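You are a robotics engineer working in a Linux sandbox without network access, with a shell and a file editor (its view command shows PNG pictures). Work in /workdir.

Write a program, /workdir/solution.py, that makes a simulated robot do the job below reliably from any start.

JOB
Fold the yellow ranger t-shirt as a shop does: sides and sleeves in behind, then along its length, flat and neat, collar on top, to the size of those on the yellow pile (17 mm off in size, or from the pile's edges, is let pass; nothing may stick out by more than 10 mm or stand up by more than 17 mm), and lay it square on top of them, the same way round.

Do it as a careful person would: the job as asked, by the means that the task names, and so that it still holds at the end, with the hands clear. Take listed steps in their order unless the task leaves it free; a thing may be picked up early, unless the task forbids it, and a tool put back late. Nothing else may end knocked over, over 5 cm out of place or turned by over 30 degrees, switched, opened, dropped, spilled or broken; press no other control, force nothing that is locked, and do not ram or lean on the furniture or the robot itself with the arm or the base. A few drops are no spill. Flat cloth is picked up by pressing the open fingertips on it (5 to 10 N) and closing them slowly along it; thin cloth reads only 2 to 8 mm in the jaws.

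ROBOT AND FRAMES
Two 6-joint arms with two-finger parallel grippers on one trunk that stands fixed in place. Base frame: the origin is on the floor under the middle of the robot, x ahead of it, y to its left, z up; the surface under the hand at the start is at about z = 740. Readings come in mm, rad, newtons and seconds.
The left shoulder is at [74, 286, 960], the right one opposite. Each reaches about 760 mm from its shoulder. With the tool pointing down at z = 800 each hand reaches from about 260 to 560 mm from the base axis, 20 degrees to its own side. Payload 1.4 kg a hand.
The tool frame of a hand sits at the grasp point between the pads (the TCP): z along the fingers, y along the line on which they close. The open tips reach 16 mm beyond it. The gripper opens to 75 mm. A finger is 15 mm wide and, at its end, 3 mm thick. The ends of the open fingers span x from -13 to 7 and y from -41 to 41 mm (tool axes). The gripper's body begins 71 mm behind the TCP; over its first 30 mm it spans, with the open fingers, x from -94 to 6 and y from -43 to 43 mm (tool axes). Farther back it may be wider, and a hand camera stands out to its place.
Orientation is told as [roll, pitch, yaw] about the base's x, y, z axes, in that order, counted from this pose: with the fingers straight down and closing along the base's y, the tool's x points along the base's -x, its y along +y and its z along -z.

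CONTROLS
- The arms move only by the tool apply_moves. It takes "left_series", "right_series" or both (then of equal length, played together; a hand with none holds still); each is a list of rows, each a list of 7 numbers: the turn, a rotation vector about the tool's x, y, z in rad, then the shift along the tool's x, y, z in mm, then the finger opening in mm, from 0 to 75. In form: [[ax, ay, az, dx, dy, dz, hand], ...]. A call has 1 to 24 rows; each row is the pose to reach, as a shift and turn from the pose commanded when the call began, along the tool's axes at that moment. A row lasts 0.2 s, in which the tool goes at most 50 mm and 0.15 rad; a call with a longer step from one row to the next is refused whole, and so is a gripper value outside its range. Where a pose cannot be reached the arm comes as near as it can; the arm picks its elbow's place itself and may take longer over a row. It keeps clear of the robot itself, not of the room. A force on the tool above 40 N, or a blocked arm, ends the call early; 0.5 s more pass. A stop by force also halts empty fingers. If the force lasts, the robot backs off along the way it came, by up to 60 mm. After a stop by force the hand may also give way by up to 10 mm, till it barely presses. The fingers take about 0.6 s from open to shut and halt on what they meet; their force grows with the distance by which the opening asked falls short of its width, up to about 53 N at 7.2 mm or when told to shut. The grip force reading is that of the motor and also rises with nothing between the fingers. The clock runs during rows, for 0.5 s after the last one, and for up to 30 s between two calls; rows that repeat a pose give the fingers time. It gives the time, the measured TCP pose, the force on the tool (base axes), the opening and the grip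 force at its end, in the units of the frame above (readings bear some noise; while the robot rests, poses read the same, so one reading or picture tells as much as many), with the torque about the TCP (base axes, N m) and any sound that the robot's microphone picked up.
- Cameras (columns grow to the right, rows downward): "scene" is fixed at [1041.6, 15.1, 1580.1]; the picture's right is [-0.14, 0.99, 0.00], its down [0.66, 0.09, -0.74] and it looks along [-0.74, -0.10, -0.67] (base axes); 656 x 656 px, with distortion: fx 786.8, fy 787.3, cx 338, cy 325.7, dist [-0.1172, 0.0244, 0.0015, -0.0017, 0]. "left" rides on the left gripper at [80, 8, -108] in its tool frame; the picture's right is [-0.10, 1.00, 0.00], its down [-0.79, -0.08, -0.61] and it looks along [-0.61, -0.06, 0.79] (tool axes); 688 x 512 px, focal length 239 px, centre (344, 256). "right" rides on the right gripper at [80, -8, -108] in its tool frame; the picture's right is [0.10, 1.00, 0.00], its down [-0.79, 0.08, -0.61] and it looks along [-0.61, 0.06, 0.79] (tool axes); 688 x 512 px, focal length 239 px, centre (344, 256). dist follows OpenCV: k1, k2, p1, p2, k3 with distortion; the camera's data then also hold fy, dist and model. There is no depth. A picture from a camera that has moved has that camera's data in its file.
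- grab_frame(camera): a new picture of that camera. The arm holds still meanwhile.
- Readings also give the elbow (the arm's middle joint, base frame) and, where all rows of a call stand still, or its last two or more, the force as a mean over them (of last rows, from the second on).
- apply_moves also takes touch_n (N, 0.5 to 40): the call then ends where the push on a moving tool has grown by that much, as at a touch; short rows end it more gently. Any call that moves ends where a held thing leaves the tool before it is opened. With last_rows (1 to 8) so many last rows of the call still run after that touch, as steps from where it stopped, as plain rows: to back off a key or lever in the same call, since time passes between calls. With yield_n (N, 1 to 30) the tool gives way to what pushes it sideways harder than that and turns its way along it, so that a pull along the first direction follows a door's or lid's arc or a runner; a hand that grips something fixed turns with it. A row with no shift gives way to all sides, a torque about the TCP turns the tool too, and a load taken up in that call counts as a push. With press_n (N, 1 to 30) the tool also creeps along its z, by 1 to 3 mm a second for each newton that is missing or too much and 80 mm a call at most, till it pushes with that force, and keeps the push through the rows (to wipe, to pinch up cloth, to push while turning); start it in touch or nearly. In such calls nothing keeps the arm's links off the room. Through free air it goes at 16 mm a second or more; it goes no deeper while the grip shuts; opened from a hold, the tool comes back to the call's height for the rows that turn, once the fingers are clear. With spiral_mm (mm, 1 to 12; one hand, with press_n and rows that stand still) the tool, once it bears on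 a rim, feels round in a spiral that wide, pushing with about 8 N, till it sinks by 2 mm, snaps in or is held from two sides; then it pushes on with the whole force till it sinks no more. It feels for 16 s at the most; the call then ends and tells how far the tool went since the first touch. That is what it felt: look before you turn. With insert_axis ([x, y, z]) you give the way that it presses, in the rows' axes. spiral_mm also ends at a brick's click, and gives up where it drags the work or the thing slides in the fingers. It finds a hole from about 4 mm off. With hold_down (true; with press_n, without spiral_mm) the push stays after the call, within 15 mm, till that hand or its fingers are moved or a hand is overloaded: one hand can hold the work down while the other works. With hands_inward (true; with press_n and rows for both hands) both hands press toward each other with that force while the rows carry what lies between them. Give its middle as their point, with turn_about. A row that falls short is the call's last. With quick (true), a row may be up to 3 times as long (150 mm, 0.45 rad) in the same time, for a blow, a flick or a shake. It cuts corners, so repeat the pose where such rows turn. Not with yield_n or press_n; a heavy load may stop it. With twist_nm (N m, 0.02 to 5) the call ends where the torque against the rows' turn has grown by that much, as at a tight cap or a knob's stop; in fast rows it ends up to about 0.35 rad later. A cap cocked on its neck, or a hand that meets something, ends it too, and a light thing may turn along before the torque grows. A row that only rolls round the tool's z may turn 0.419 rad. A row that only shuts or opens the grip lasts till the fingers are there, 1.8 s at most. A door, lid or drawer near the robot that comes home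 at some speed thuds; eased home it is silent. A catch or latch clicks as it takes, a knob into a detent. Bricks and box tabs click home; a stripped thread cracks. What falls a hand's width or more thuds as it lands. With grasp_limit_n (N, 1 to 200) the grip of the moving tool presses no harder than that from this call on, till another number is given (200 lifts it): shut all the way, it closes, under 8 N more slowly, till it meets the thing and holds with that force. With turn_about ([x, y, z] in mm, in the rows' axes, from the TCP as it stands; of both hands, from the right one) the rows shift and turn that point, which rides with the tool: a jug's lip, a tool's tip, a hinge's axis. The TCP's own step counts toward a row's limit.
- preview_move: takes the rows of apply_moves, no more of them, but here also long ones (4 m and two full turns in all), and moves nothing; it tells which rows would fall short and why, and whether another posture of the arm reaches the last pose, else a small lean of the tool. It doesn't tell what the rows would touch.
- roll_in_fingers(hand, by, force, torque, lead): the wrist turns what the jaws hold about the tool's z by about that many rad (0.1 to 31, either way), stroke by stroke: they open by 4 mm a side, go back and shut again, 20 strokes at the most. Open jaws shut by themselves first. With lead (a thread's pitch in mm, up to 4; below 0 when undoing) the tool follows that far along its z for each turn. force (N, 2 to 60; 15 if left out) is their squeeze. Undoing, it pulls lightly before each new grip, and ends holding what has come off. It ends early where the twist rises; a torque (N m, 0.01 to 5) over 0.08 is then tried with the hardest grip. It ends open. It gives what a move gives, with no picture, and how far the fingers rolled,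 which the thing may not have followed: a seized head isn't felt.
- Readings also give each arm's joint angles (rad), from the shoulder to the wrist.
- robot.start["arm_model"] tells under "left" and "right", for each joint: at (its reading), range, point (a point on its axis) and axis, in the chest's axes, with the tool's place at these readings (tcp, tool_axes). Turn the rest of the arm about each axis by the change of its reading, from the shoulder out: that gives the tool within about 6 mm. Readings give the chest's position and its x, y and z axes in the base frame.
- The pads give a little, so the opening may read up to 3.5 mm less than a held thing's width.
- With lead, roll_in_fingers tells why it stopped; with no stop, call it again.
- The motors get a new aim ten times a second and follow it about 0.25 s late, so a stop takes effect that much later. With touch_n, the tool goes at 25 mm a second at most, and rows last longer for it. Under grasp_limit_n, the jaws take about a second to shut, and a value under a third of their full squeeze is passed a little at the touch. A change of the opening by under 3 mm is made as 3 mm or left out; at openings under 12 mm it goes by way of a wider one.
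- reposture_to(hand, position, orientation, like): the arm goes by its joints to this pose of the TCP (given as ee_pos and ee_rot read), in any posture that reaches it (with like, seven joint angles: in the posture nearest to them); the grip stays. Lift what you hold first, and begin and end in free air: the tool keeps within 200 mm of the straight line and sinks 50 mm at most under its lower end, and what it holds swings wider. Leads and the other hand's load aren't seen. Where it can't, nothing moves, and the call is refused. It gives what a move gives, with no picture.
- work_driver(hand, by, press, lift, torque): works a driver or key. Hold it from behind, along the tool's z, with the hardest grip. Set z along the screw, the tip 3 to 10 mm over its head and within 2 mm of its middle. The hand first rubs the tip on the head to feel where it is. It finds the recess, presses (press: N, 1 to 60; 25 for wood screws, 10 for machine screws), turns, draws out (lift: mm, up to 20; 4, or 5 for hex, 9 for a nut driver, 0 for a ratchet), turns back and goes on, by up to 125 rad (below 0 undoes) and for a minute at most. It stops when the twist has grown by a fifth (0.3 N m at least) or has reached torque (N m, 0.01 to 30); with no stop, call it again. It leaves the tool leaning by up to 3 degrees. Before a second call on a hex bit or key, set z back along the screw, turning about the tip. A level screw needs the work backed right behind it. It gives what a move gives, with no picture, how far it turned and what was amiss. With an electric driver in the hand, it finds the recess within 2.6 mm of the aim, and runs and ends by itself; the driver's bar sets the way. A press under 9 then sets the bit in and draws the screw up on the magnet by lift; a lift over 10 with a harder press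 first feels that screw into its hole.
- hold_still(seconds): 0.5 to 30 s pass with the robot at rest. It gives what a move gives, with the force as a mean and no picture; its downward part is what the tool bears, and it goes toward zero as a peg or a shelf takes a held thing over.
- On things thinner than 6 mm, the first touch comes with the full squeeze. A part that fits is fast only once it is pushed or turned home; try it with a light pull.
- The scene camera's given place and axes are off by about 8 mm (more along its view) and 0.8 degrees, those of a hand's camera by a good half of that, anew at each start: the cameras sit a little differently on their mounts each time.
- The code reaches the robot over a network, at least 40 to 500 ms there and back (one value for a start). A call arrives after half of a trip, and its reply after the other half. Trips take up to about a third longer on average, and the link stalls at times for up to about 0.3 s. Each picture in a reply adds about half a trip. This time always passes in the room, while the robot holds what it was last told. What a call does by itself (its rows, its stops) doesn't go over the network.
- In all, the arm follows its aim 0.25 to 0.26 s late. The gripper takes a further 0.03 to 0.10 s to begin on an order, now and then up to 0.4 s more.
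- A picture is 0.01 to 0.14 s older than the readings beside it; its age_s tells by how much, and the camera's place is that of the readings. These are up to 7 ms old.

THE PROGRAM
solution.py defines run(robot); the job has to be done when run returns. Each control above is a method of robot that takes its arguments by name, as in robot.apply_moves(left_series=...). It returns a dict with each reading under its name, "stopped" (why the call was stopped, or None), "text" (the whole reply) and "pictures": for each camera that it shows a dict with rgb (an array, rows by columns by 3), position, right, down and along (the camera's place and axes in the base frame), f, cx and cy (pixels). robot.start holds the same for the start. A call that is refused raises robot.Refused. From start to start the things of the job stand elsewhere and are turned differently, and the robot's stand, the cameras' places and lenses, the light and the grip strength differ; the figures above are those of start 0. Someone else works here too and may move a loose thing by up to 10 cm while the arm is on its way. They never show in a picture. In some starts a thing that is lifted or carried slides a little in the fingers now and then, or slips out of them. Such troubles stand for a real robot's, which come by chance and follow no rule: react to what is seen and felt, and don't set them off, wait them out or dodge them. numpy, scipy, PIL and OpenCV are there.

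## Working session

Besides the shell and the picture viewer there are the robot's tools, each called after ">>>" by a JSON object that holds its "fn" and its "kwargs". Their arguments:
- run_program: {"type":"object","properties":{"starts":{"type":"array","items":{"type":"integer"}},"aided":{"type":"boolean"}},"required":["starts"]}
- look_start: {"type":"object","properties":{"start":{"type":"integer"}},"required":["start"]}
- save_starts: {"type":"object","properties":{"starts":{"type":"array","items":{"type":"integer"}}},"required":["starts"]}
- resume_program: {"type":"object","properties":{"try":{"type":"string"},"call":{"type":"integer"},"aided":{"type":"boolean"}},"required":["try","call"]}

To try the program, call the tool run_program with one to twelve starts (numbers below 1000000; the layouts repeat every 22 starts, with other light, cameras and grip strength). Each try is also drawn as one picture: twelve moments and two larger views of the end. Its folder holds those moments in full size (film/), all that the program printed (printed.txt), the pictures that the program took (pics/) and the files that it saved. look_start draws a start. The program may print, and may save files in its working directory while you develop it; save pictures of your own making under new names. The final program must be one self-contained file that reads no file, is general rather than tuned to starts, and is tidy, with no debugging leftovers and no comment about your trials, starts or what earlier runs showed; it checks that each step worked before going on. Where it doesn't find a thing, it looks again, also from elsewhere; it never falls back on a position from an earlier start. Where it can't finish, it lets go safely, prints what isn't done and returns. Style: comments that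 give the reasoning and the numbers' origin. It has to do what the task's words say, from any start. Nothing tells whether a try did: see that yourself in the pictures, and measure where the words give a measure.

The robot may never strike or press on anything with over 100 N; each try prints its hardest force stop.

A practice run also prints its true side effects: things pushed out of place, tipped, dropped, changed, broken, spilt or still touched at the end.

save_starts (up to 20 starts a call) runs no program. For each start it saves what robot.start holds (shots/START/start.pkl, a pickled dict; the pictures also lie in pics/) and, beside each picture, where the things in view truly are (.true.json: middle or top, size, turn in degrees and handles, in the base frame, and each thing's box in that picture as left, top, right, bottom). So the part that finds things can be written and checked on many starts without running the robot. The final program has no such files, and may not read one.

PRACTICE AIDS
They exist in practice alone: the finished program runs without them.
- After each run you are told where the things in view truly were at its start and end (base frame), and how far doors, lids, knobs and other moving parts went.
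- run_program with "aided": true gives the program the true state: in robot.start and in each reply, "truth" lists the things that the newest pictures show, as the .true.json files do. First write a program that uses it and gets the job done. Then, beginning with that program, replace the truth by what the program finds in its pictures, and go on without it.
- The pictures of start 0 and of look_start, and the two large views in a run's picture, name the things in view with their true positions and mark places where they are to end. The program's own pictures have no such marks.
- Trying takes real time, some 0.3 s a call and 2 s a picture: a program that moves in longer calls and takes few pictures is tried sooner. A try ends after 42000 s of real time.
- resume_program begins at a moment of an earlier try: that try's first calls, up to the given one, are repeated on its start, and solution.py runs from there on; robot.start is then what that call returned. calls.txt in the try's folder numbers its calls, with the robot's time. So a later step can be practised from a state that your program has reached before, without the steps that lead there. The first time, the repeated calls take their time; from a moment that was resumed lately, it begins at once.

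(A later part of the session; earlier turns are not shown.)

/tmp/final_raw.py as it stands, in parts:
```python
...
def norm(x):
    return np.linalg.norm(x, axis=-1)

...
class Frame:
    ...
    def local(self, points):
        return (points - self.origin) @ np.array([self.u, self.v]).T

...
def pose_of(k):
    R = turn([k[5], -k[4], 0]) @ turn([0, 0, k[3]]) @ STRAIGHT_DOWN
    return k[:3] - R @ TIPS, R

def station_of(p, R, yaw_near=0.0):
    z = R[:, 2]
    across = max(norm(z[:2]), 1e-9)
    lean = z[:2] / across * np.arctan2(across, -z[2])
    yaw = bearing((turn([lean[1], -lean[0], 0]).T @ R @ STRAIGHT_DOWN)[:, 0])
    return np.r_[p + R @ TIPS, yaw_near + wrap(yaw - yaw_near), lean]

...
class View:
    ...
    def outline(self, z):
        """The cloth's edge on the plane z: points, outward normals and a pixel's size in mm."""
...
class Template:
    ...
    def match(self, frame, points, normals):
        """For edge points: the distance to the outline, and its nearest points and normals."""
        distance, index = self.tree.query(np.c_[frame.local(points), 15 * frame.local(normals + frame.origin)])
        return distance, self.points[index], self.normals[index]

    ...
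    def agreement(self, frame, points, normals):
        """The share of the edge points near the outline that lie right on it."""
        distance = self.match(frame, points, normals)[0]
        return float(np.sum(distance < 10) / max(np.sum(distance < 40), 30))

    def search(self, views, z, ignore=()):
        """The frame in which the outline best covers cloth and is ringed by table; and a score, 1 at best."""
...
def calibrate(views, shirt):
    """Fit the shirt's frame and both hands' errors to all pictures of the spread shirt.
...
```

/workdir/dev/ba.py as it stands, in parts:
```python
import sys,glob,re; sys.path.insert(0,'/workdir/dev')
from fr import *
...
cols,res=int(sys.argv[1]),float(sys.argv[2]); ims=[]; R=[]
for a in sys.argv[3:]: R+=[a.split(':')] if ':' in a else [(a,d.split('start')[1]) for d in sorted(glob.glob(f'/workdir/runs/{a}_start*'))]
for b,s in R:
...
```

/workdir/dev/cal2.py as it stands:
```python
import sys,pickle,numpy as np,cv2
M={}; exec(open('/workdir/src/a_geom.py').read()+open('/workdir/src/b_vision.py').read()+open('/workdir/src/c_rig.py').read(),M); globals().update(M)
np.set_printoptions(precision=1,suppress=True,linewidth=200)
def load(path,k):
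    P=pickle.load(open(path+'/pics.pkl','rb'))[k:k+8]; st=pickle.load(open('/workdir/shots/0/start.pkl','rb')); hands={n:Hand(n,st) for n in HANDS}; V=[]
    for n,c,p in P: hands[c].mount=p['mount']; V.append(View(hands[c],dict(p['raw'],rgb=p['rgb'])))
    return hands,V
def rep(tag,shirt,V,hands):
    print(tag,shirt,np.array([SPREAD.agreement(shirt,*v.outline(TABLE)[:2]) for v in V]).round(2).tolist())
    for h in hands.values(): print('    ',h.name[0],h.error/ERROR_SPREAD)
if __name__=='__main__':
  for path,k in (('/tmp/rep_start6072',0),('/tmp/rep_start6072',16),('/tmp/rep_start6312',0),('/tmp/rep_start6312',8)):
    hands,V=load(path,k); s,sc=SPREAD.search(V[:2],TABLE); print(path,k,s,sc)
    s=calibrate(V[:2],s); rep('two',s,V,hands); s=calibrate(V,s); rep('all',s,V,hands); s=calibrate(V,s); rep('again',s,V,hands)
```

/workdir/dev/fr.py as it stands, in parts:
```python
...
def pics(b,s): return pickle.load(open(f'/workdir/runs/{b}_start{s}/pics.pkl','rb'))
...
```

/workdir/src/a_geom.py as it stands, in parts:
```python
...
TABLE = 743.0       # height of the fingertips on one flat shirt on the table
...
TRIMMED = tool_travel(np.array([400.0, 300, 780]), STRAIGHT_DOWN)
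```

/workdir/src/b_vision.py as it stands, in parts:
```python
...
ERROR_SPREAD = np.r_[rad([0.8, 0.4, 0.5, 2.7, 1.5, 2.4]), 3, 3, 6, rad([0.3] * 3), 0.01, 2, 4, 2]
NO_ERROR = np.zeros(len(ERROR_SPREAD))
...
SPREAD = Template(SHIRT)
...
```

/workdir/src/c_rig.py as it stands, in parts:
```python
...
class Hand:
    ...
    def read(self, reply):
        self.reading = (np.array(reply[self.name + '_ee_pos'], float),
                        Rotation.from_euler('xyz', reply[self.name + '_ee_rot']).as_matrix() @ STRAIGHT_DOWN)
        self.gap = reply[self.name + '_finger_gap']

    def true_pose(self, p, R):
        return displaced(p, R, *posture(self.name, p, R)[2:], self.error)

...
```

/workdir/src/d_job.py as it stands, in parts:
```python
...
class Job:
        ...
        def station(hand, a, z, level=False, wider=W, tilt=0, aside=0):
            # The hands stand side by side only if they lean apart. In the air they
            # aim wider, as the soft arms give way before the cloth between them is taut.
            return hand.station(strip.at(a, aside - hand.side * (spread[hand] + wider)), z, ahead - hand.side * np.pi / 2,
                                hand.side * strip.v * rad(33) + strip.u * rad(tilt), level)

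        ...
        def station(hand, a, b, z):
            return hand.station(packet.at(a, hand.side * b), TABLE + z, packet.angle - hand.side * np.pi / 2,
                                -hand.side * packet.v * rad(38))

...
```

```bash
cd /workdir && for s in 6312 6400 6490; do echo $s; sed -n 1,42p runs/056_start$s/log.txt | cut -c1-190 | grep -v STATE | head -36; done; sed -n 1,24p runs/056_start6312/calls.txt | cut -c1-200
```

```text
6312
  1.5 w   1 park/jump | r 300,-429,1004 e 0,1,-6 F -1,1,-3 g 74.9  
  2.8 w   2 find_shirt/jump | l 384,-50,1019 e 0,1,2 F 2,-2,1 g 74.9  
  4.7 w   6 park/jump | l 305,434,1009 e 5,4,-1 F 6,1,4 g 74.9  
  6.3 w   8 find_shirt/jump | r 401,-108,1034 e -1,1,1 F -3,-4,-4 g 74.9  
  6.3 w  10 search (298,-168 24.0) 0.7004814743995667
  8.4 w  11 find_shirt/jump | r 434,-196,1035 e 4,0,-7 F -1,-1,-2 g 74.9  
  9.8 w  14 find_shirt/jump | r 448,-300,869 e -3,2,-7 F -4,0,-1 g 74.9  
 11.3 w  16 find_shirt/jump | r 599,-156,876 e -1,9,0 F -15,-6,-4 g 74.9  
 13.1 w  19 park/jump | r 299,-430,1005 e -1,0,-5 F 6,-2,2 g 74.9  
 14.7 w  21 find_shirt/jump | l 433,-15,1030 e -1,2,2 F -1,1,0 g 74.9  
 16.1 w  23 find_shirt/jump | l 331,-79,871 e -5,-4,-6 F -7,6,-3 g 74.9  
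 17.7 w  25 find_shirt/jump | l 471,32,873 e -3,-2,-8 F 8,-7,2 g 74.9  
 17.7 w  30 shirt (285,-222 25.8) seen 1.0 agree 0.4248633879781421
 20.3 w  32 find_shirt/jump | l 353,22,1040 e 1,-4,7 F 2,-2,4 g 74.9  
 22.3 w  35 park/jump | l 304,434,1009 e 4,4,-1 F 6,2,4 g 74.9  
 24.0 w  37 find_shirt/jump | r 351,-25,1036 e 0,1,2 F -5,-6,-7 g 74.9  
 24.0 w  39 search (285,-205 30.0) 0.7245470881462097
 26.1 w  41 find_shirt/jump | r 440,-196,1037 e 6,-2,-5 F 6,0,5 g 74.9  
 27.6 w  44 find_shirt/jump | r 452,-298,868 e -4,2,-8 F -6,0,-2 g 74.9  
 29.0 w  46 find_shirt/jump | r 594,-157,874 e -5,6,0 F -11,-4,-2 g 74.9  
 30.8 w  50 park/jump | r 298,-429,1011 e -2,1,1 F 5,-1,4 g 74.9  
 32.5 w  51 find_shirt/jump | l 427,-4,1025 e -2,4,2 F -8,4,-4 g 74.9  
 33.8 w  53 find_shirt/jump | l 333,-72,877 e -4,-3,-1 F -7,6,-2 g 74.9  
 35.5 w  56 find_shirt/jump | l 473,34,872 e -5,-1,-10 F 10,-6,1 g 74.9  
 35.5 w  59 shirt (284,-222 25.8) seen 1.0 agree 0.9845722300140253
 38.4 w  61 park/jump | l 304,434,1009 e 4,4,-1 F 5,1,3 g 74.9  
 39.7 w  62 find_pile/jump | r 448,-479,1026 e -1,0,-3 F -9,2,-6 g 74.9  
 39.7 w  64 pile search (488,-556 -6.0) 0.7445002794265747 [ 463.10920771 -547.85438972]
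 39.7 w  64 pile (378,-534 -12.9) 218 x 181 [86.  5.]
 39.7 w  65 side 1 [(array([ 40., 100.]), array([26., -7., -3.])), (array([398., 100.]), array([26., 36., 17.]))]
 42.2 w  67 approach_shirt/jump | r 277,-118,799 e 0,-2,-4 F 3,3,0 g 74.9  
 42.2 w  69 THERE 850 0.9611764705882353
 43.6 w  70 pinch_up/pinch | r 279,-114,757 e 3,1,2 F 0,0,1 g 45.9  
 44.5 w  76 pinch_up/pinch | r 277,-116,747 e 2,0,2 F 0,1,2 g 45.9  
 45.7 w  98 pinch_up/pinch | r 277,-116,740 e 2,0,-5 F -2,-2,5 g 45.9  
 53.0 w 304 pinch_up/pinch | r 276,-115,738 e 1,1,-6 F 0,-1,10 g 3.0  
6400
  1.5 w   1 park/jump | r 303,-431,1008 e 3,-1,-2 F 3,0,1 g 75.0  
  3.0 w   3 find_shirt/jump | l 382,-55,1012 e -3,4,1 F -6,6,-4 g 75.0  
  5.4 w   6 park/jump | l 305,434,1009 e 5,4,-1 F 7,3,4 g 75.0  
  7.1 w   8 find_shirt/jump | r 407,-121,1034 e -2,0,2 F -1,-1,-1 g 75.0  
  7.1 w  10 search (314,-176 24.0) 0.7215071320533752
  9.6 w  12 find_shirt/jump | r 432,-196,1036 e 4,0,-6 F 9,0,4 g 75.0  
 11.4 w  15 find_shirt/jump | r 443,-299,868 e -6,2,-9 F -7,1,-2 g 75.0  
 13.3 w  18 find_shirt/jump | r 600,-155,882 e 1,9,6 F -4,0,-2 g 75.0  
 15.4 w  21 park/jump | r 299,-430,1008 e -1,0,-2 F 7,-2,3 g 75.0  
 17.3 w  22 find_shirt/jump | l 430,-14,1030 e -2,3,3 F -1,1,1 g 75.0  
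 19.0 w  26 find_shirt/jump | l 328,-78,869 e -5,-3,-7 F -5,2,-2 g 75.0  
 21.0 w  28 find_shirt/jump | l 473,31,873 e -4,0,-8 F 10,-9,1 g 75.0  
 21.0 w  31 shirt (281,-223 25.8) seen 1.0 agree 0.4691358024691358
 24.0 w  32 find_shirt/jump | l 352,21,1042 e 1,-5,9 F 0,1,1 g 75.0  
 26.4 w  37 park/jump | l 306,434,1009 e 6,4,-1 F 4,1,2 g 75.0  
 28.2 w  39 find_shirt/jump | r 352,-25,1037 e 0,1,2 F -4,-6,-6 g 75.0  
 28.2 w  40 search (293,-197 30.0) 0.7498472929000854
 30.7 w  42 find_shirt/jump | r 435,-195,1036 e 2,-1,-6 F 0,-1,0 g 75.0  
 32.6 w  45 find_shirt/jump | r 446,-297,866 e -8,2,-11 F -3,1,-3 g 75.0  
 34.4 w  48 find_shirt/jump | r 595,-156,876 e -3,7,1 F -13,-4,-2 g 75.0  
 36.5 w  50 park/jump | r 297,-429,1012 e -3,1,2 F 1,0,2 g 75.0  
 38.3 w  53 find_shirt/jump | l 435,-13,1030 e -2,2,3 F -11,5,-6 g 75.0  
 40.1 w  55 find_shirt/jump | l 334,-77,872 e -4,-4,-5 F -6,5,-3 g 75.0  
 42.1 w  57 find_shirt/jump | l 473,34,873 e -3,-1,-8 F -3,3,-1 g 75.0  
 42.1 w  60 shirt (284,-221 25.5) seen 1.0 agree 0.9666666666666667
 45.3 w  62 park/jump | l 303,433,1009 e 3,3,-1 F 1,-1,-1 g 75.0  
 46.8 w  64 find_pile/jump | r 448,-480,1027 e -1,0,-2 F -10,3,-7 g 75.0  
 46.8 w  66 pile search (488,-556 -18.0) 0.7323775291442871 [ 459.13742072 -548.1627907 ]
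 46.8 w  66 pile (374,-534 -13.3) 218 x 182 [86.  6.]
 46.8 w  66 side 1 [(array([ 40., 100.]), array([26., -7., -3.])), (array([398., 100.]), array([26., 36., 17.]))]
 49.7 w  68 approach_shirt/jump | r 277,-116,798 e 0,-3,-5 F 5,4,-1 g 75.0  
 49.7 w  70 THERE 832 0.9314903846153846
 51.4 w  71 pinch_up/pinch | r 281,-112,757 e 3,1,2 F 0,1,2 g 46.0  
 52.5 w  75 pinch_up/pinch | r 277,-114,747 e 3,0,2 F 0,1,3 g 46.0  
 53.9 w 101 pinch_up/pinch | r 277,-114,741 e 3,1,-4 F 0,0,6 g 46.0  
 61.5 w 325 pinch_up/pinch | r 277,-114,740 e 2,0,-5 F -2,-1,12 g 3.4  
6490
  1.4 w   1 park/jump | r 300,-428,1009 e 0,2,-1 F -4,3,-4 g 75.0  
  2.6 w   2 find_shirt/jump | l 338,-21,1028 e -1,1,0 F -5,8,-5 g 75.0  
  4.3 w   5 park/jump | l 305,434,1009 e 5,4,-1 F 3,1,2 g 75.0  
  5.9 w   6 find_shirt/jump | r 342,-85,1035 e -3,-2,0 F -4,-7,-5 g 75.0  
  5.9 w   8 search (224,-60 6.0) 0.7542495131492615
  7.8 w  10 find_shirt/jump | r 395,-154,1042 e -1,-1,-2 F -4,0,-3 g 75.0  
  9.1 w  12 find_shirt/jump | r 330,-218,877 e 0,3,1 F 2,2,2 g 75.0  
 10.7 w  15 find_shirt/jump | r 530,-178,877 e 1,-1,-3 F -13,-6,-3 g 75.0  
 12.3 w  17 park/jump | r 300,-429,1012 e 0,1,2 F 4,0,2 g 75.0  
 13.8 w  20 find_shirt/jump | l 381,23,1032 e -1,3,0 F -6,3,-4 g 75.0  
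 14.9 w  22 find_shirt/jump | l 307,22,874 e 0,0,-1 F 1,-1,-1 g 75.0  
 16.3 w  24 find_shirt/jump | l 475,45,886 e -4,-2,4 F 3,-2,1 g 75.0  
 16.3 w  26 shirt (211,-103 5.7) seen 1.0 agree 0.8509174311926605
 19.2 w  29 park/jump | l 302,432,1004 e 2,2,-6 F 5,0,1 g 75.0  
 20.2 w  31 find_pile/jump | r 366,-502,1032 e 2,2,0 F -6,3,-6 g 75.0  
 20.2 w  32 pile search (360,-588 -30.0) 0.7443010807037354 [ 334.21668742 -576.48318804]
 20.2 w  32 pile (259,-541 -29.5) 212 x 180 [84.  6.]
 20.2 w  33 side 1 [(array([ 60., 100.]), array([  6., -20.,  -2.])), (array([398., 100.]), array([ 6., 36.,  4.]))]
 22.8 w  35 approach_shirt/jump | r 263,5,808 e 2,3,5 F 1,1,1 g 75.0  
 22.8 w  37 THERE 906 0.7902869757174393
 23.9 w  37 pinch_up/pinch | r 263,5,760 e 2,2,5 F 0,0,3 g 46.1  
 24.7 w  44 pinch_up/pinch | r 260,2,747 e 2,1,4 F -2,-2,3 g 46.1  
 25.9 w  69 pinch_up/pinch | r 261,1,741 e 2,0,-2 F 0,1,3 g 46.1  
 33.7 w 296 pinch_up/pinch | r 261,2,739 e 1,2,-5 F -2,-3,11 g 3.8  
 34.6 w 324 pinch_up/pinch | r 254,-5,745 e 3,-5,-35 F 4,4,-3 g 3.8  
 34.6 w 324 PINCH right op 46 gap 3.8
 36.4 w 379 insist/turn_over | r 257,-2,752 e -1,-2,-6 F 3,2,-2 g 3.8  
 37.9 w 429 turn_over/jump | l 592,29,808 e -5,-7,5 F -10,7,1 g 75.0  
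 39.1 w 462 pinch_up/pinch | l 598,30,765 e 1,-6,10 F 6,-5,1 g 46.1  
 39.9 w 484 pinch_up/pinch | l 597,34,752 e 1,-7,11 F -6,2,3 g 46.1  
 41.1 w 524 pinch_up/pinch | l 597,34,745 e 1,-7,4 F 4,-3,2 g 46.1  
 48.1 w 756 pinch_up/pinch | l 606,27,744 e 9,-14,3 F -2,1,10 g 4.6  
 49.1 w 788 pinch_up/pinch | l 597,34,746 e -16,-8,-31 F -11,6,3 g 4.6  
 49.1 w 788 PINCH left op 46 gap 4.6
 54.3 w 929 lay_face_down/carry | r 176,-96,1108 e 2,4,0 F 2,2,4 g 3.8 | l 228,236,1089 e -6,-3,-19 F 1,-3,2 g 4.5  
 54.3 w 929 held 3.8 4.5
1 1.5 s reposture_to
2 2.8 s reposture_to
3 2.9 s grab_frame
4 4.7 s reposture_to
5 6.3 s reposture_to
6 6.5 s grab_frame
7 8.4 s reposture_to
8 8.6 s grab_frame
9 9.8 s reposture_to
10 10.0 s grab_frame
11 11.3 s reposture_to
12 11.4 s grab_frame
13 13.1 s reposture_to
14 14.7 s reposture_to
15 14.9 s grab_frame
16 16.1 s reposture_to
17 16.2 s grab_frame
18 17.7 s reposture_to
19 17.9 s grab_frame
20 20.3 s reposture_to
21 20.5 s grab_frame
22 22.3 s reposture_to
23 24.0 s reposture_to
24 24.2 s grab_frame
```

```bash
cd /workdir && cat > dev/cal3.py <<'E'
import sys; sys.path.insert(0,'/workdir/dev')
from cal2 import *
for s in sys.argv[1:]:
    path='/workdir/runs/'+s
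    P=pickle.load(open(path+'/pics.pkl','rb'))
    for k in (0,8):
        if P[k][0]!='find_shirt' or P[k+7][0]!='find_shirt': continue
        hands,V=load(path,k)
        for v,(n,c,p) in zip(V,P[k:k+8]):
            hands[c].error=p['error']; w=station_of(*hands[c].true_pose(*v.tool),p['key'][3]); print(k,c[0],'age',p['raw'].get('age_s'),w[:3].round(),(w-p['key'])[:3].round(),np.degrees((w-p['key'])[3:]).round(1),np.degrees(p['key'][3:]).round())
        for h in hands.values(): h.error=NO_ERROR
        sh,sc=SPREAD.search(V[:2],TABLE); sh=calibrate(V[:2],sh); rep('two',sh,V,hands); sh=calibrate(V,sh); rep('all',sh,V,hands)
E
python3 dev/cal3.py 056_start6312 056_start6400 056_start6490
```

```text
0 l age 0.05 [ 385.  -50. 1018.] [0. 0. 2.] [ 0.6 -0.2 -0.5] [-75.  22. -13.]
0 r age 0.03 [ 400. -107. 1034.] [-2.  1.  2.] [ 0.1 -0.   0.7] [75. 18. -2.]
0 r age 0.037 [ 434. -198. 1035.] [ 4. -2. -7.] [ 0.1 -0.2 -1.1] [-45.   7.  14.]
0 r age 0.04 [ 448. -300.  869.] [-3.  3. -7.] [-0.6 -0.7  0.1] [-10. -11.   2.]
0 r age 0.021 [ 600. -162.  873.] [-1.  3. -2.] [-0.1  0.5  0.3] [60. 19. -6.]
0 l age 0.033 [ 432.  -17. 1029.] [-2.  1.  2.] [-0.5  0.5  0.4] [ 45.   6. -23.]
0 l age 0.046 [331. -78. 871.] [-5. -3. -6.] [ 0.3 -0.9  0.2] [10. -9. -6.]
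0 l age 0.05 [472.  32. 873.] [-2. -1. -9.] [ 0.2 -1.1  0.1] [-60.  15.  -1.]
two (287,-221 27.3) [0.99, 0.99, 0.88, 0.75, 0.43, 0.97, 0.86, 0.99]
     l [ 0.1 -0.3 -0.2 -0.3 -0.6  1.7 -0.9  1.3 -0.7 -0.3  0.4  0.3  0.2  0.1  0.4  0.1]
     r [ 0.2 -0.2  0.1  2.   0.1 -1.8  1.  -0.7  0.5  0.4  0.1 -0.1 -0.5 -0.1 -0.4  0.3]
all (285,-222 25.8) [0.99, 0.99, 0.99, 0.98, 0.42, 0.99, 0.99, 0.99]
     l [ 0.4 -0.3 -0.3 -0.5 -0.5  2.4 -1.2  1.3 -0.7  0.6 -0.4  0.4 -0.3 -0.4 -0.9 -1.3]
     r [-1.9  0.8 -1.   2.1 -0.7 -1.8  1.  -0.3  0.4  0.8 -0.7 -1.1 -2.1  0.4  0.9 -1. ]
8 l age 0.036 [ 353.   21. 1039.] [ 1. -5.  6.] [ 0.5  0.8 -1.8] [-75.  17.  -5.]
8 r age 0.044 [ 350.  -25. 1036.] [-1.  1.  2.] [0.3 0.3 0.9] [75. 17.  5.]
8 r age 0.018 [ 440. -197. 1037.] [ 6. -2. -5.] [ 0.3  0.7 -1.1] [-45.   7.  14.]
8 r age 0.031 [ 454. -298.  870.] [-2.  2. -7.] [-0.4 -0.6 -0.1] [-10. -11.   2.]
8 r age 0.021 [ 596. -162.  874.] [-4.  2. -0.] [-0.4 -0.1 -0.1] [60. 22. -5.]
8 l age 0.047 [ 426.   -5. 1025.] [-3.  3.  1.] [-0.3  0.4  0.5] [ 45.   8. -24.]
8 l age 0.033 [333. -73. 877.] [-4. -3. -1.] [-0.  -0.5 -0.4] [10. -7. -8.]
8 l age 0.038 [475.  34. 872.] [-3. -1. -9.] [ 0.2 -1.3 -0.1] [-60.  15.  -1.]
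two (291,-220 27.5) [0.99, 0.99, 0.68, 0.5, 0.91, 0.94, 0.99, 0.99]
     l [-0.  -0.2 -0.1 -0.4 -0.6  1.6 -0.9  1.3 -0.6 -0.3  0.4  0.3  0.1  0.   0.5 -0.1]
     r [ 0.2 -0.   0.2  2.   0.2 -1.9  1.  -0.7  0.5  0.4 -0.  -0.2 -0.3 -0.  -0.5  0.1]
all (284,-222 25.8) [0.99, 0.99, 0.99, 0.99, 0.98, 0.98, 0.99, 0.99]
     l [-0.1  0.1 -0.1 -0.7 -0.5  2.3 -1.3  1.3 -0.6  0.3 -0.3  0.4 -0.1 -0.4 -0.2 -0.4]
     r [-1.2  0.8 -0.4  2.1 -0.3 -1.5  1.2 -0.6  0.4 -0.2  0.4 -0.3 -2.1  0.4  0.2 -0. ]
0 l age 0.079 [ 383.  -56. 1012.] [-3.  2.  1.] [ 0.5 -0.5 -0.3] [-75.  24. -15.]
0 r age 0.072 [ 406. -120. 1034.] [-3.  0.  1.] [ 0.3 -0.1  0.6] [75. 19. -3.]
0 r age 0.076 [ 432. -197. 1036.] [ 4. -1. -6.] [ 0.5  0.4 -1. ] [-45.   7.  14.]
0 r age 0.088 [ 443. -299.  869.] [-6.  2. -8.] [-0.5 -1.2  0.1] [-10. -11.   2.]
0 r age 0.086 [ 596. -163.  875.] [-3.  1. -1.] [-0.6  0.   0.3] [60. 19. -6.]
0 l age 0.081 [ 430.  -14. 1030.] [-3.  3.  3.] [-0.2  0.3  0.3] [ 45.   6. -23.]
0 l age 0.07 [328. -78. 869.] [-5. -3. -7.] [ 0.1 -1.2  0.1] [10. -9. -6.]
0 l age 0.08 [472.  30. 873.] [-4. -1. -9.] [ 0.1 -1.3 -0.1] [-60.  13.  -0.]
two (284,-220 27.3) [0.99, 0.99, 0.98, 0.79, 0.45, 0.91, 0.87, 0.99]
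     l [-0.  -0.1 -0.1 -0.2 -0.5  1.6 -2.4 -0.8  0.4 -0.6 -0.2  0.2  0.6  0.1  0.2 -0. ]
     r [ 0.4 -0.2  0.   2.1 -0.4 -1.8  0.7  0.5 -0.9  0.1  0.5  0.1 -0.6 -0.1 -0.2  0.5]
all (281,-223 25.8) [0.99, 0.99, 0.99, 0.99, 0.47, 0.99, 0.98, 0.99]
     l [-0.1 -0.4 -0.  -0.5 -0.5  2.3 -3.3 -0.8  0.8  0.1 -1.4  0.  -0.5 -0.6 -0.7 -2. ]
     r [-1.8  3.2 -0.6  1.9 -0.7 -1.7  1.7  0.7 -1.4 -1.7  1.5 -0.2 -2.7  0.6  0.7 -0.3]
8 l age 0.066 [ 351.   21. 1042.] [-0. -4.  9.] [ 0.6  0.9 -2.2] [-75.  17.  -5.]
8 r age 0.075 [ 351.  -24. 1037.] [-1.  2.  3.] [0.  0.1 1.4] [75. 17.  5.]
8 r age 0.087 [ 435. -196. 1036.] [ 2. -2. -6.] [ 0.1  0.1 -0.9] [-45.   7.  14.]
8 r age 0.075 [ 452. -298.  869.] [-2.  2. -7.] [-0.4 -0.5 -0.1] [-10. -11.   2.]
8 r age 0.073 [ 596. -160.  877.] [-2.  3.  2.] [-0.5  0.2  0.4] [60. 22. -5.]
8 l age 0.085 [ 435.  -14. 1030.] [-1.  1.  3.] [-0.6  0.5  0.4] [ 45.   6. -23.]
8 l age 0.064 [334. -76. 872.] [-4. -3. -5.] [ 0.1 -0.8 -0.2] [10. -9. -6.]
8 l age 0.084 [473.  34. 873.] [-3. -1. -8.] [ 0.1 -1.2 -0.1] [-60.  15.  -1.]
two (289,-218 27.4) [0.99, 0.99, 0.55, 0.71, 0.9, 0.94, 0.96, 0.98]
     l [-0.  -0.1 -0.1 -0.4 -0.5  1.7 -2.4 -0.8  0.4 -0.6 -0.1  0.3  0.7  0.1  0.4 -0.2]
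     r [ 0.3 -0.   0.2  2.  -0.2 -1.9  0.6  0.6 -0.7  0.2  0.4 -0.1 -0.3 -0.1 -0.4  0.1]
all (284,-221 25.5) [0.99, 0.99, 0.99, 0.99, 0.99, 0.99, 0.97, 0.99]
     l [ 0.5 -0.  -0.2 -0.6 -0.3  2.6 -3.4 -1.   1.  -0.  -0.7  0.4 -0.4 -0.3 -1.  -1.1]
     r [-1.5  0.5  0.5  1.9 -0.  -1.6  0.9  0.1 -1.   0.1  3.1  1.4 -1.1  0.3  1.   1. ]
0 l age 0.029 [ 338.  -22. 1028.] [-1. -0.  0.] [ 0.3 -0.4 -0.3] [-75.  18. -10.]
0 r age 0.035 [ 342.  -85. 1035.] [-3. -3. -0.] [ 0.3 -0.2 -0.1] [75. 17.  1.]
0 r age 0.034 [ 395. -154. 1042.] [-0. -1. -3.] [ 0.9  0.7 -0.4] [-45.   2.  14.]
0 r age 0.037 [ 330. -218.  877.] [-0.  3.  1.] [-0.   0.2  0.5] [-10. -11.   2.]
0 r age 0.033 [ 529. -178.  876.] [-0. -1. -3.] [-0.6 -0.1  0.6] [60.  6. -8.]
0 l age 0.031 [ 381.   22. 1032.] [-1.  3.  0.] [-0.6  0.2  0.3] [ 45.   4. -22.]
0 l age 0.028 [307.  23. 874.] [-1.  1. -1.] [ 0.7 -0.7 -0. ] [ 10. -11.  -2.]
0 l age 0.048 [476.  44. 886.] [-3. -2.  4.] [-0.  -0.2 -0.4] [-60.  15.  -1.]
two (203,-106 5.4) [0.99, 0.99, 0.98, 0.89, 0.73, 0.77, 0.64, 0.99]
     l [ 0.  -0.2 -0.2 -1.1  0.4 -0.8  0.2 -0.2 -1.1 -0.1 -0.  -0.1 -0.3 -0.  -0.1  0. ]
     r [-0.1  0.   0.1  1.8 -0.7  0.3  0.2  0.1  0.7  0.2  0.2  0.2  0.2  0.   0.1  0.3]
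all (211,-103 5.7) [0.99, 0.99, 0.99, 0.99, 0.85, 0.99, 0.99, 0.99]
     l [ 2.4  0.7 -1.2 -1.2  0.8 -0.3  0.5 -0.1 -1.4 -0.5 -0.9 -0.2 -1.5  0.3 -1.3 -1.3]
     r [-1.2  4.4 -5.4  2.2 -1.   0.  -0.2  0.4  0.9  1.   0.7 -0.9 -1.8 -0.3  1.3 -1.4]
```

```bash
cd /workdir && cat > dev/cal4.py <<'E'
import sys; sys.path.insert(0,'/workdir/dev')
from cal2 import *
def tcp(h):
    out=[]
    for xy,yaw in (((300,-100),0.3),((480,-200),1.4),((450,0),1.5),((430,-400),0)):
        k=h.station(np.array(xy)*[1,-h.side],TABLE,-yaw*h.side); p,R=pose_of(k); out.append((station_of(*h.true_pose(p,R),k[3])-k)[:3].round().astype(int).tolist())
    return out
for path in sys.argv[1:]:
    P=pickle.load(open(path+'/pics.pkl','rb')); print(path)
    for k in (0,8,16,24):
        if len(P)<k+8 or P[k][0]!='find_shirt' or P[k+7][0]!='find_shirt': continue
        hands,V=load(path,k); r=hands['right']
        sh,sc=SPREAD.search(V[:2],TABLE); sh=calibrate(V[:2],sh); sh=calibrate(V,sh)
        ag=np.array([SPREAD.agreement(sh,*v.outline(TABLE)[:2]) for v in V]); print(k,'all ',sh,(ag*100).astype(int),'chi %.1f'%norm(r.error/ERROR_SPREAD),tcp(r))
        V.pop(4); sh=calibrate(V,sh)
        ag=np.array([SPREAD.agreement(sh,*v.outline(TABLE)[:2]) for v in V]); print(k,'drop',sh,(ag*100).astype(int),'chi %.1f'%norm(r.error/ERROR_SPREAD),tcp(r))
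E
(python3 dev/cal4.py runs/056_start6312 runs/056_start6400 > /tmp/o1 & python3 dev/cal4.py runs/056_start6490 runs/056_start6145 runs/056_start6343 runs/056_start6461 > /tmp/o2 &  python3 dev/cal4.py /tmp/rep_start6072 > /tmp/o3 & wait); cat /tmp/o1 /tmp/o2 /tmp/o3
```

```text
runs/056_start6312
0 all  (285,-222 25.8) [98 99 99 98 42 98 98 99] chi 4.9 [[11, -17, -2], [7, -12, -5], [16, -20, -4], [0, -1, -3]]
0 drop (283,-221 25.4) [98 99 99 98 98 98 99] chi 3.7 [[8, -17, 2], [5, -11, 0], [13, -19, 1], [0, 2, 2]]
8 all  (284,-222 25.8) [98 98 98 98 98 98 98 99] chi 4.0 [[8, -18, -1], [4, -12, -4], [12, -20, -3], [-1, 1, -2]]
8 drop (284,-222 25.7) [98 98 98 98 98 98 99] chi 3.5 [[9, -18, 2], [6, -11, 0], [12, -19, 2], [1, 2, 3]]
runs/056_start6400
0 all  (281,-223 25.8) [99 98 99 98 46 98 97 98] chi 6.2 [[6, -19, -6], [3, -13, -11], [11, -22, -12], [-4, 0, -8]]
0 drop (283,-221 25.8) [99 98 99 98 98 97 98] chi 4.1 [[8, -17, 2], [6, -10, 0], [13, -18, 1], [0, 3, 2]]
8 all  (284,-221 25.5) [98 99 99 99 98 98 96 98] chi 5.0 [[7, -17, 0], [3, -11, -2], [12, -18, -2], [-5, 2, 0]]
8 drop (285,-221 25.6) [98 98 98 99 98 96 98] chi 4.7 [[8, -16, 1], [4, -11, -1], [13, -18, 0], [-3, 2, 1]]
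runs/056_start6490
0 all  (211,-103 5.7) [99 98 98 99 85 99 99 99] chi 8.1 [[14, -7, -5], [10, -6, -9], [11, -15, -9], [9, 3, -7]]
0 drop (201,-104 4.3) [99 98 98 99 99 99 99] chi 3.2 [[4, -14, 2], [0, -9, -1], [5, -18, 1], [1, 6, 2]]
runs/056_start6145
0 all  (298,-113 15.1) [99 98 98 99 99 98 98 99] chi 3.2 [[1, 11, 0], [5, 6, 0], [2, 12, 1], [3, -6, -1]]
0 drop (298,-112 14.9) [99 98 98 99 98 98 99] chi 2.4 [[0, 12, 3], [4, 7, 4], [0, 13, 5], [4, -4, 3]]
runs/056_start6343
0 all  (297,-113 15.1) [98 99 98 99 98 98 98 99] chi 4.9 [[1, 11, -2], [4, 6, -2], [1, 11, -1], [3, -6, -3]]
0 drop (296,-112 15.0) [98 99 98 99 98 98 99] chi 4.5 [[0, 11, 1], [4, 7, 3], [0, 13, 4], [4, -4, 2]]
runs/056_start6461
0 all  (189,-148 2.6) [99 99 99 99 99 98 98 99] chi 4.3 [[7, -9, -2], [1, -10, -4], [5, -17, -3], [3, 1, -2]]
0 drop (186,-148 2.3) [99 99 99 99 98 98 99] chi 3.7 [[4, -11, 2], [-1, -11, 0], [3, -17, 2], [2, 2, 2]]
/tmp/rep_start6072
0 all  (210,-104 6.2) [99 98 98 99 56 98 99 99] chi 8.4 [[14, -7, -6], [9, -6, -9], [11, -14, -9], [9, 2, -7]]
0 drop (199,-105 4.7) [99 98 98 99 98 99 99] chi 4.3 [[3, -14, 1], [-1, -8, -1], [3, -17, 0], [0, 6, 1]]
8 all  (213,-104 6.2) [99 99 98 98 59 98 98 99] chi 8.5 [[14, -7, -6], [10, -7, -9], [12, -15, -9], [10, 1, -7]]
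8 drop (199,-106 4.4) [99 99 98 99 98 98 99] chi 4.2 [[3, -16, 0], [-1, -11, -3], [4, -20, -2], [0, 3, 0]]
16 all  (214,-103 6.2) [98 99 98 92 98 98 98 99] chi 8.6 [[14, -9, -6], [10, -8, -10], [11, -16, -9], [10, 1, -7]]
16 drop (199,-105 4.2) [98 99 98 99 98 98 99] chi 4.2 [[3, -16, 0], [-1, -11, -4], [4, -20, -2], [0, 4, -1]]
```

```bash
cd /workdir && cat > dev/cal5.py <<'E'
import sys; sys.path.insert(0,'/workdir/dev')
from cal2 import *
for path in sys.argv[1:]:
    P=pickle.load(open(path+'/pics.pkl','rb'))
    tr=[t for t in (P[0][2].get('truth') or []) if 'ranger' in t['name']]
    print(path, tr and (np.array(tr[0]['own_corners'])[:2,:2].mean(0).round(), tr[0].get('yaw')))
    for k in (0,8):
        if len(P)<k+8 or P[k][0]!='find_shirt' or P[k+7][0]!='find_shirt': continue
        hands,V=load(path,k)
        sh,sc=SPREAD.search(V[:2],TABLE); sh=calibrate(V[:2],sh); W=V[:4]+V[5:]; sh=calibrate(W,sh); sh=calibrate(W,sh)
        v=V[4]; e0=v.hand.error.copy(); out=[]
        for J in [[j] for j in range(6)]+[[1,2],[2,3],[1,2,3]]:
            def res(x):
                e=e0.copy(); e[J]+=x
                # no trim for a local offset
                e[13:16]+=(e-e0)[3:6]@TRIMMED[3:]
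                v.hand.error=e; p,n,s=v.outline(TABLE); d,near,f=SPREAD.match(sh,p,n); g=((sh.local(p)-near)*f).sum(1)/(s+0.7); g[(d>45)|(s>8)]=0; return g
            r=least_squares(res,np.zeros(len(J)),loss='soft_l1',diff_step=None,x_scale=0.01); out.append('%s %s (%.2f)'%(J,np.degrees(r.x).round(1),np.sqrt(np.mean(np.minimum(r.fun**2,9)))))
        v.hand.error=e0; J=[0]; print('  ',k,sh,'base %.2f'%np.sqrt(np.mean(np.minimum(res(np.zeros(1))**2,9))),' '.join(out))
E
(python3 dev/cal5.py runs/056_start6312 runs/056_start6400 > /tmp/o1 & python3 dev/cal5.py runs/056_start6490 runs/056_start6145 runs/056_start6343 runs/056_start6461 > /tmp/o2 &  python3 dev/cal5.py /tmp/rep_start6072 runs/056_start6289 runs/056_start6574 > /tmp/o3 & wait); cat /tmp/o1 /tmp/o2 /tmp/o3
```

```text
runs/056_start6312 (array([ 283., -216.]), None)
   0 (283,-221 25.4) base 2.73 [0] [-0.5] (2.38) [1] [2.6] (2.02) [2] [3.] (0.80) [3] [4.1] (1.91) [4] [0.8] (2.29) [5] [-2.3] (2.55) [1, 2] [-0.4  3.5] (0.61) [2, 3] [2.6 0.5] (0.62) [1, 2, 3] [-0.6  3.7 -0.2] (0.61)
   8 (284,-222 25.7) base 1.87 [0] [-0.2] (1.76) [1] [0.4] (0.89) [2] [0.5] (0.74) [3] [0.7] (1.02) [4] [0.3] (1.79) [5] [-0.5] (1.77) [1, 2] [-0.   0.5] (0.74) [2, 3] [ 0.5 -0. ] (0.73) [1, 2, 3] [-1.6  3.6 -2. ] (0.69)
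runs/056_start6400 (array([ 283., -216.]), None)
   0 (283,-221 25.8) base 2.40 [0] [-0.5] (2.09) [1] [1.9] (1.82) [2] [2.2] (0.60) [3] [3.] (1.55) [4] [0.7] (2.08) [5] [-2.1] (2.29) [1, 2] [-0.4  2.6] (0.51) [2, 3] [2.  0.4] (0.52) [1, 2, 3] [-1.4  4.6 -1.2] (0.50)
   8 (285,-221 25.6) base 0.77 [0] [0.1] (0.68) [1] [0.1] (0.72) [2] [0.1] (0.67) [3] [0.2] (0.61) [4] [-0.2] (0.63) [5] [0.4] (0.66) [1, 2] [-0.3  0.4] (0.59) [2, 3] [-0.1  0.4] (0.59) [1, 2, 3] [ 0.4 -0.8  0.8] (0.59)
runs/056_start6490 (array([ 200., -104.]), None)
   0 (201,-104 4.3) base 2.98 [0] [-1.2] (2.69) [1] [1.9] (1.77) [2] [2.] (1.95) [3] [2.3] (1.81) [4] [1.5] (2.43) [5] [-3.] (2.57) [1, 2] [-0.  2.] (1.94) [2, 3] [ 2.5 -0.7] (1.89) [1, 2, 3] [-7.1 15.  -8.1] (1.57)
runs/056_start6145 (array([ 295., -111.]), None)
   0 (298,-112 14.9) base 2.04 [0] [-0.4] (1.44) [1] [0.3] (1.43) [2] [0.4] (1.37) [3] [0.5] (1.49) [4] [0.6] (1.58) [5] [-1.1] (1.71) [1, 2] [0.2 0.2] (1.40) [2, 3] [ 0.7 -0.4] (1.40) [1, 2, 3] [-4.5  9.2 -5.6] (1.14)
runs/056_start6343 (array([ 295., -111.]), None)
   0 (296,-112 15.0) base 2.23 [0] [-0.3] (1.82) [1] [0.4] (1.27) [2] [0.4] (1.28) [3] [0.6] (1.49) [4] [0.6] (1.83) [5] [-1.2] (1.88) [1, 2] [ 0.4 -0. ] (1.27) [2, 3] [ 0.9 -0.7] (1.24) [1, 2, 3] [-3.5  7.4 -4.8] (1.02)
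runs/056_start6461 (array([ 186., -146.]), None)
   0 (186,-148 2.3) base 1.79 [0] [-0.] (1.78) [1] [0.5] (0.70) [2] [0.4] (1.04) [3] [0.5] (1.43) [4] [0.2] (1.69) [5] [-0.6] (1.65) [1, 2] [ 1.  -0.5] (0.56) [2, 3] [ 1.2 -1. ] (0.49) [1, 2, 3] [-1.2  3.1 -2.2] (0.46)
/tmp/rep_start6072 []
   0 (199,-105 4.7) base 2.91 [0] [-1.2] (2.73) [1] [2.4] (1.79) [2] [2.6] (1.71) [3] [2.9] (1.96) [4] [1.6] (2.51) [5] [-3.4] (2.58) [1, 2] [-0.1  2.7] (1.70) [2, 3] [ 2.9 -0.3] (1.73) [1, 2, 3] [-7.5 16.5 -8.6] (1.36)
   8 (199,-106 4.4) base 2.89 [0] [-1.2] (2.71) [1] [2.5] (1.85) [2] [2.8] (1.65) [3] [3.] (1.83) [4] [1.6] (2.48) [5] [-3.3] (2.56) [1, 2] [-0.3  3.1] (1.62) [2, 3] [2.7 0. ] (1.65) [1, 2, 3] [-7.6 16.6 -8.4] (1.25)
runs/056_start6289 (array([310., -32.]), None)
   0 (312,-34 -5.0) base 2.39 [0] [-0.7] (1.61) [1] [0.4] (2.38) [2] [0.6] (2.34) [3] [0.8] (2.33) [4] [1.] (1.56) [5] [-1.5] (1.37) [1, 2] [-1.3  1.8] (2.11) [2, 3] [-0.2  1.1] (2.30) [1, 2, 3] [-7.3 14.2 -8.8] (1.58)
runs/056_start6574 (array([220., -58.]), None)
   0 (219,-61 16.0) base 2.20 [0] [-0.8] (1.89) [1] [0.5] (1.91) [2] [0.5] (2.08) [3] [0.6] (2.06) [4] [1.] (1.83) [5] [-1.7] (1.88) [1, 2] [ 0.9 -0.4] (1.79) [2, 3] [ 1.5 -1.3] (1.73) [1, 2, 3] [-7.6 15.4 -9.6] (1.82)
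```

```bash
cd /workdir && cat > /tmp/z.py <<'E'
import glob,re,numpy as np
Z={}
for d in sorted(glob.glob('/workdir/runs/056_start*')+glob.glob('/workdir/runs/047_start*')+glob.glob('/workdir/runs/046_start*')):
    try: L=open(d+'/log.txt').read().split('\n')
    except: continue
    st=None; out=[]
    for i,l in enumerate(L):
        if 'STATE' in l: st=l.split()[-1]
        m=re.search(r'PINCH (\w+) op (\d+)',l)
        if m and st in('turn_over','fold_second_side'):
            mm=re.search(r'\| [lr] (\S+) e',L[i-2]); z=int(mm[1].split(',')[2]); Z.setdefault((st,m[1]),[]).append(z)
for k,v in Z.items(): print(k,np.mean(v).round(1),np.std(v).round(1),v)
E
python3 /tmp/z.py; nproc
```

```text
2Traceback (most recent call last):
  File "/tmp/z.py", line 11, in <module>
    mm=re.search(r'\| [lr] (\S+) e',L[i-2]); z=int(mm[1].split(',')[2]); Z.setdefault((st,m[1]),[]).append(z)
                                                   ~~^^^
TypeError: 'NoneType' object is not subscriptable
```

```bash
cd /workdir && sed -i 's/z=int(mm\[1\].split(.,.)\[2\]); Z.setdefault((st,m\[1\]),\[\]).append(z)/mm and Z.setdefault((st,m[1]),[]).append(int(mm[1].split(",")[2]))/' /tmp/z.py && python3 /tmp/z.py
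```

```text
('turn_over', 'right') 742.5 2.6 [738, 743, 746, 743, 742, 744, 741, 747, 747, 745, 742, 742, 739, 741, 741, 740, 743, 740, 743, 748, 740, 745, 742, 745, 741, 746, 743, 743, 738, 741, 740, 740, 743, 744, 739, 740, 745, 745]
('turn_over', 'left') 743.8 2.5 [744, 744, 743, 745, 743, 744, 743, 745, 738, 737, 746, 745, 740, 742, 745, 745, 745, 743, 746, 743, 741, 746, 744, 747, 742, 739, 747, 742, 747, 746, 745, 748, 744, 744, 743, 744]
('fold_second_side', 'right') 739.6 1.5 [735, 741, 740, 741, 740, 740, 740, 741, 742, 740, 738, 738, 740, 740, 739, 739, 741, 742, 740, 740, 737, 741, 740, 741, 741, 739, 738, 739, 739, 739, 739, 740, 736, 739, 740, 741]
('fold_second_side', 'left') 739.8 1.1 [739, 741, 739, 739, 739, 740, 741, 740, 740, 737, 740, 739, 739, 740, 740, 739, 741, 739, 741, 741, 739, 741, 740, 740, 739, 736, 741, 739, 741, 739, 740, 741, 739, 741, 741, 740]
```

```bash
cd /workdir && cat > dev/cal6.py <<'E'
import sys,glob,time; sys.path.insert(0,'/workdir/dev')
from cal2 import *
for path in sys.argv[1:]:
    try: P=pickle.load(open(path+'/pics.pkl','rb'))
    except: continue
    tr=[t for t in (P[0][2].get('truth') or []) if 'ranger' in t['name']]
    T=np.array(tr[0]['own_corners'])[:2,:2].mean(0) if tr else np.array([200,-104.])
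    for k in (0,8,16):
        if len(P)<k+8 or P[k][0]!='find_shirt' or P[k+7][0]!='find_shirt': continue
        hands,V=load(path,k)
        sh,sc=SPREAD.search(V[:2],TABLE); sh=calibrate(V[:2],sh); t=time.time(); sh=calibrate(V,sh); t=time.time()-t
        def res(v):
            p,n,s=v.outline(TABLE); d,near,f=SPREAD.match(sh,p,n); g=((sh.local(p)-near)*f).sum(1); return np.mean(abs(g[d<40]))
        print(path[-9:],int(path[-4:])%22,k,'err',(sh.origin-T).round(),'chi',*['%.1f'%norm(h.error[:6]/ERROR_SPREAD[:6]) for h in hands.values()],'|',*['%.1f'%norm(h.error/ERROR_SPREAD) for h in hands.values()],np.array([res(v) for v in V]),'%.1fs'%t,flush=True)
E
(python3 dev/cal6.py runs/056_start* /tmp/rep_start6072 > /tmp/o1 & python3 dev/cal6.py runs/047_start* runs/046_start* > /tmp/o2 & wait); cat /tmp/o1 /tmp/o2
```

```text
start6145 7 0 err [ 3. -2.] chi 1.4 2.5 | 2.9 3.2 [0.7 0.7 0.6 0.9 0.7 1.  0.6 0.8] 4.9s
start6289 19 0 err [ 4. -2.] chi 2.9 2.8 | 6.1 3.9 [1.5 1.6 1.1 0.8 0.6 1.7 1.1 1.7] 4.1s
start6312 20 0 err [ 2. -6.] chi 2.6 3.7 | 3.7 4.9 [ 0.8  0.8  0.6  0.7 16.2  0.9  0.5  0.8] 3.5s
start6312 20 8 err [ 1. -6.] chi 2.5 3.0 | 3.2 4.0 [0.7 0.9 0.6 0.7 1.3 0.8 0.4 0.6] 4.3s
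start6343 7 0 err [ 2. -2.] chi 1.5 2.5 | 2.9 4.9 [0.8 0.6 0.7 0.9 0.6 0.9 0.5 0.8] 3.6s
start6371 13 0 err [ 3. -0.] chi 1.9 2.2 | 3.3 3.8 [0.6 1.6 0.9 0.8 1.  0.8 0.5 0.8] 3.4s
start6400 20 0 err [-2. -6.] chi 2.5 4.5 | 5.0 6.2 [0.9 1.  0.8 1.  9.1 1.1 0.7 0.9] 5.7s
start6400 20 8 err [ 1. -5.] chi 2.8 3.0 | 4.9 5.0 [0.9 0.7 0.8 0.6 0.8 0.7 0.8 0.7] 3.8s
start6461 15 0 err [ 2. -2.] chi 1.7 3.6 | 3.0 4.3 [0.6 0.9 0.7 1.  0.7 0.8 0.6 0.7] 4.5s
start6479 11 0 err [ 5. -1.] chi 2.8 1.8 | 4.7 4.4 [0.8 1.8 1.3 1.4 1.1 0.9 0.7 0.6] 4.4s
start6490 0 0 err [11.  1.] chi 3.1 7.4 | 4.3 8.1 [0.7 1.  1.2 1.3 4.6 0.7 0.6 0.7] 3.3s
start6513 1 0 err [2. 0.] chi 1.5 2.0 | 3.2 4.1 [0.8 0.8 0.8 1.  0.8 0.7 0.6 0.9] 5.5s
start6574 18 0 err [ 3. -3.] chi 1.2 3.5 | 3.1 4.5 [0.7 1.1 0.8 1.  0.8 0.9 0.5 0.7] 5.0s
start6587 9 0 err [4. 1.] chi 2.5 2.5 | 4.2 3.5 [0.6 0.8 0.9 0.9 0.8 0.8 0.8 0.6] 3.3s
start6072 0 0 err [10.  0.] chi 3.0 6.8 | 4.3 8.4 [0.9 0.9 1.1 1.3 7.6 0.7 0.5 0.8] 3.6s
start6072 0 8 err [13. -0.] chi 3.3 6.9 | 4.6 8.5 [0.7 0.9 1.4 1.7 7.6 0.7 0.7 0.6] 3.1s
start6072 0 16 err [14.  1.] chi 4.3 6.7 | 5.5 8.6 [0.9 1.2 1.3 2.5 2.4 1.2 1.  0.8] 5.5s
start6013 7 0 err [ 1. -1.] chi 1.4 2.4 | 2.3 3.6 [1.  0.7 1.1 0.8 0.7 0.9 0.5 0.8] 3.8s
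start6019 13 0 err [ 1. -1.] chi 1.9 1.9 | 4.5 2.8 [0.5 1.  0.7 0.7 0.8 0.8 0.7 0.8] 3.5s
start6021 15 0 err [ 1. -1.] chi 1.4 3.2 | 3.3 4.1 [0.7 0.8 0.6 1.  0.6 0.9 0.5 0.7] 3.6s
start6026 20 0 err [ 1. -4.] chi 2.3 3.6 | 4.5 4.9 [ 1.   0.7  0.5  0.6 15.3  0.9  0.5  0.9] 4.3s
start6026 20 8 err [ 0. -4.] chi 2.5 2.9 | 4.4 4.8 [0.8 0.7 1.  0.6 1.  0.7 0.8 1. ] 3.1s
start6029 1 0 err [ 4. -2.] chi 1.7 2.1 | 2.5 3.6 [0.6 0.9 0.7 0.8 0.6 0.9 0.4 0.7] 4.4s
start6030 2 0 err [2. 1.] chi 1.8 2.0 | 3.4 3.0 [0.8 1.  1.  0.8 0.8 0.8 0.9 0.6] 3.8s
start6041 13 0 err [2. 2.] chi 1.8 2.5 | 3.0 4.1 [0.8 1.3 0.8 0.8 0.8 0.6 0.6 0.9] 5.4s
start6046 18 0 err [ 1. -4.] chi 1.0 3.1 | 2.5 4.1 [1.1 0.7 0.8 0.8 0.7 0.8 0.7 0.7] 3.7s
start6058 8 0 err [ 4. -1.] chi 3.2 2.3 | 5.1 3.8 [0.7 1.5 1.4 0.9 0.8 1.1 0.8 0.8] 4.7s
start6061 11 0 err [ 5. -2.] chi 2.6 1.6 | 3.8 4.9 [0.8 1.1 0.7 1.  1.  0.8 0.5 0.6] 2.8s
start6063 13 0 err [ 3. -1.] chi 1.9 2.0 | 5.0 4.0 [0.5 1.3 0.9 0.9 0.9 0.8 0.5 0.7] 5.0s
start6064 14 0 err [3. 0.] chi 1.7 1.1 | 2.6 2.5 [0.9 1.8 1.1 1.1 1.1 0.7 0.5 0.6] 4.6s
start5742 0 0 err [10.  0.] chi 3.1 7.3 | 4.5 8.0 [0.7 1.  1.3 1.5 5.3 1.  0.7 0.8] 4.5s
start5765 1 0 err [ 3. -2.] chi 1.6 1.8 | 2.6 3.6 [0.8 0.9 0.6 0.7 0.6 1.  0.4 0.9] 3.0s
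start5788 2 0 err [ 0. -1.] chi 1.9 1.7 | 2.8 3.4 [1.1 0.8 0.7 0.8 0.5 0.8 0.9 0.4] 2.7s
start5813 5 0 err [1. 1.] chi 2.1 1.4 | 3.5 3.7 [0.9 0.8 0.8 0.8 0.9 0.8 0.8 0.8] 4.7s
start5837 7 0 err [ 2. -1.] chi 1.4 2.4 | 4.0 3.9 [0.6 0.8 0.8 0.9 0.6 1.  0.5 0.8] 1.2s
start5864 12 0 err [2. 2.] chi 3.0 1.6 | 4.2 3.0 [0.7 0.9 0.9 0.7 0.6 0.7 0.8 0.7] 1.3s
start5887 13 0 err [3. 1.] chi 1.9 2.2 | 3.1 3.7 [0.9 1.2 0.7 0.7 0.8 0.6 0.5 0.9] 1.5s
start5910 14 0 err [2. 1.] chi 1.8 1.0 | 2.5 2.8 [0.7 2.  1.1 1.2 1.1 0.8 0.5 0.7] 1.3s
start5933 15 0 err [ 3. -2.] chi 1.5 3.5 | 2.6 4.2 [0.6 0.8 0.7 0.8 0.5 0.9 0.6 0.7] 1.3s
start5959 19 0 err [ 4. -3.] chi 2.9 2.8 | 4.2 4.1 [1.2 1.6 1.3 0.9 0.7 0.9 0.7 1.5] 1.8s
start5982 20 0 err [-2. -5.] chi 2.6 2.8 | 4.9 3.7 [ 0.8  0.8  0.6  0.6 14.3  1.1  0.3  0.9] 1.3s
start5982 20 8 err [-2. -6.] chi 2.6 3.0 | 4.6 4.8 [0.8 1.1 0.7 0.8 1.5 1.  0.3 0.7] 1.3s
start6005 21 0 err [2. 1.] chi 3.3 4.2 | 5.1 5.0 [1.3 1.2 1.3 1.  0.8 0.7 1.  0.8] 1.9s
```

```bash
cd /workdir && python3 - <<'E'
import pickle,cv2,numpy as np
P=pickle.load(open('runs/056_start6312/pics.pkl','rb')); Q=pickle.load(open('runs/056_start6490/pics.pkl','rb'))
import glob
sc=[cv2.resize(cv2.imread(sorted(glob.glob('runs/056_start%d/film/*'%s))[0]),(688,512)) for s in (6312,6490)]
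im=np.vstack([np.hstack([P[4][2]['rgb'][...,::-1],P[12][2]['rgb'][...,::-1],sc[0]]),np.hstack([Q[4][2]['rgb'][...,::-1],Q[3][2]['rgb'][...,::-1],sc[1]])])
cv2.imwrite('dev/m.png',im)
E
```

```text
(no output)
```

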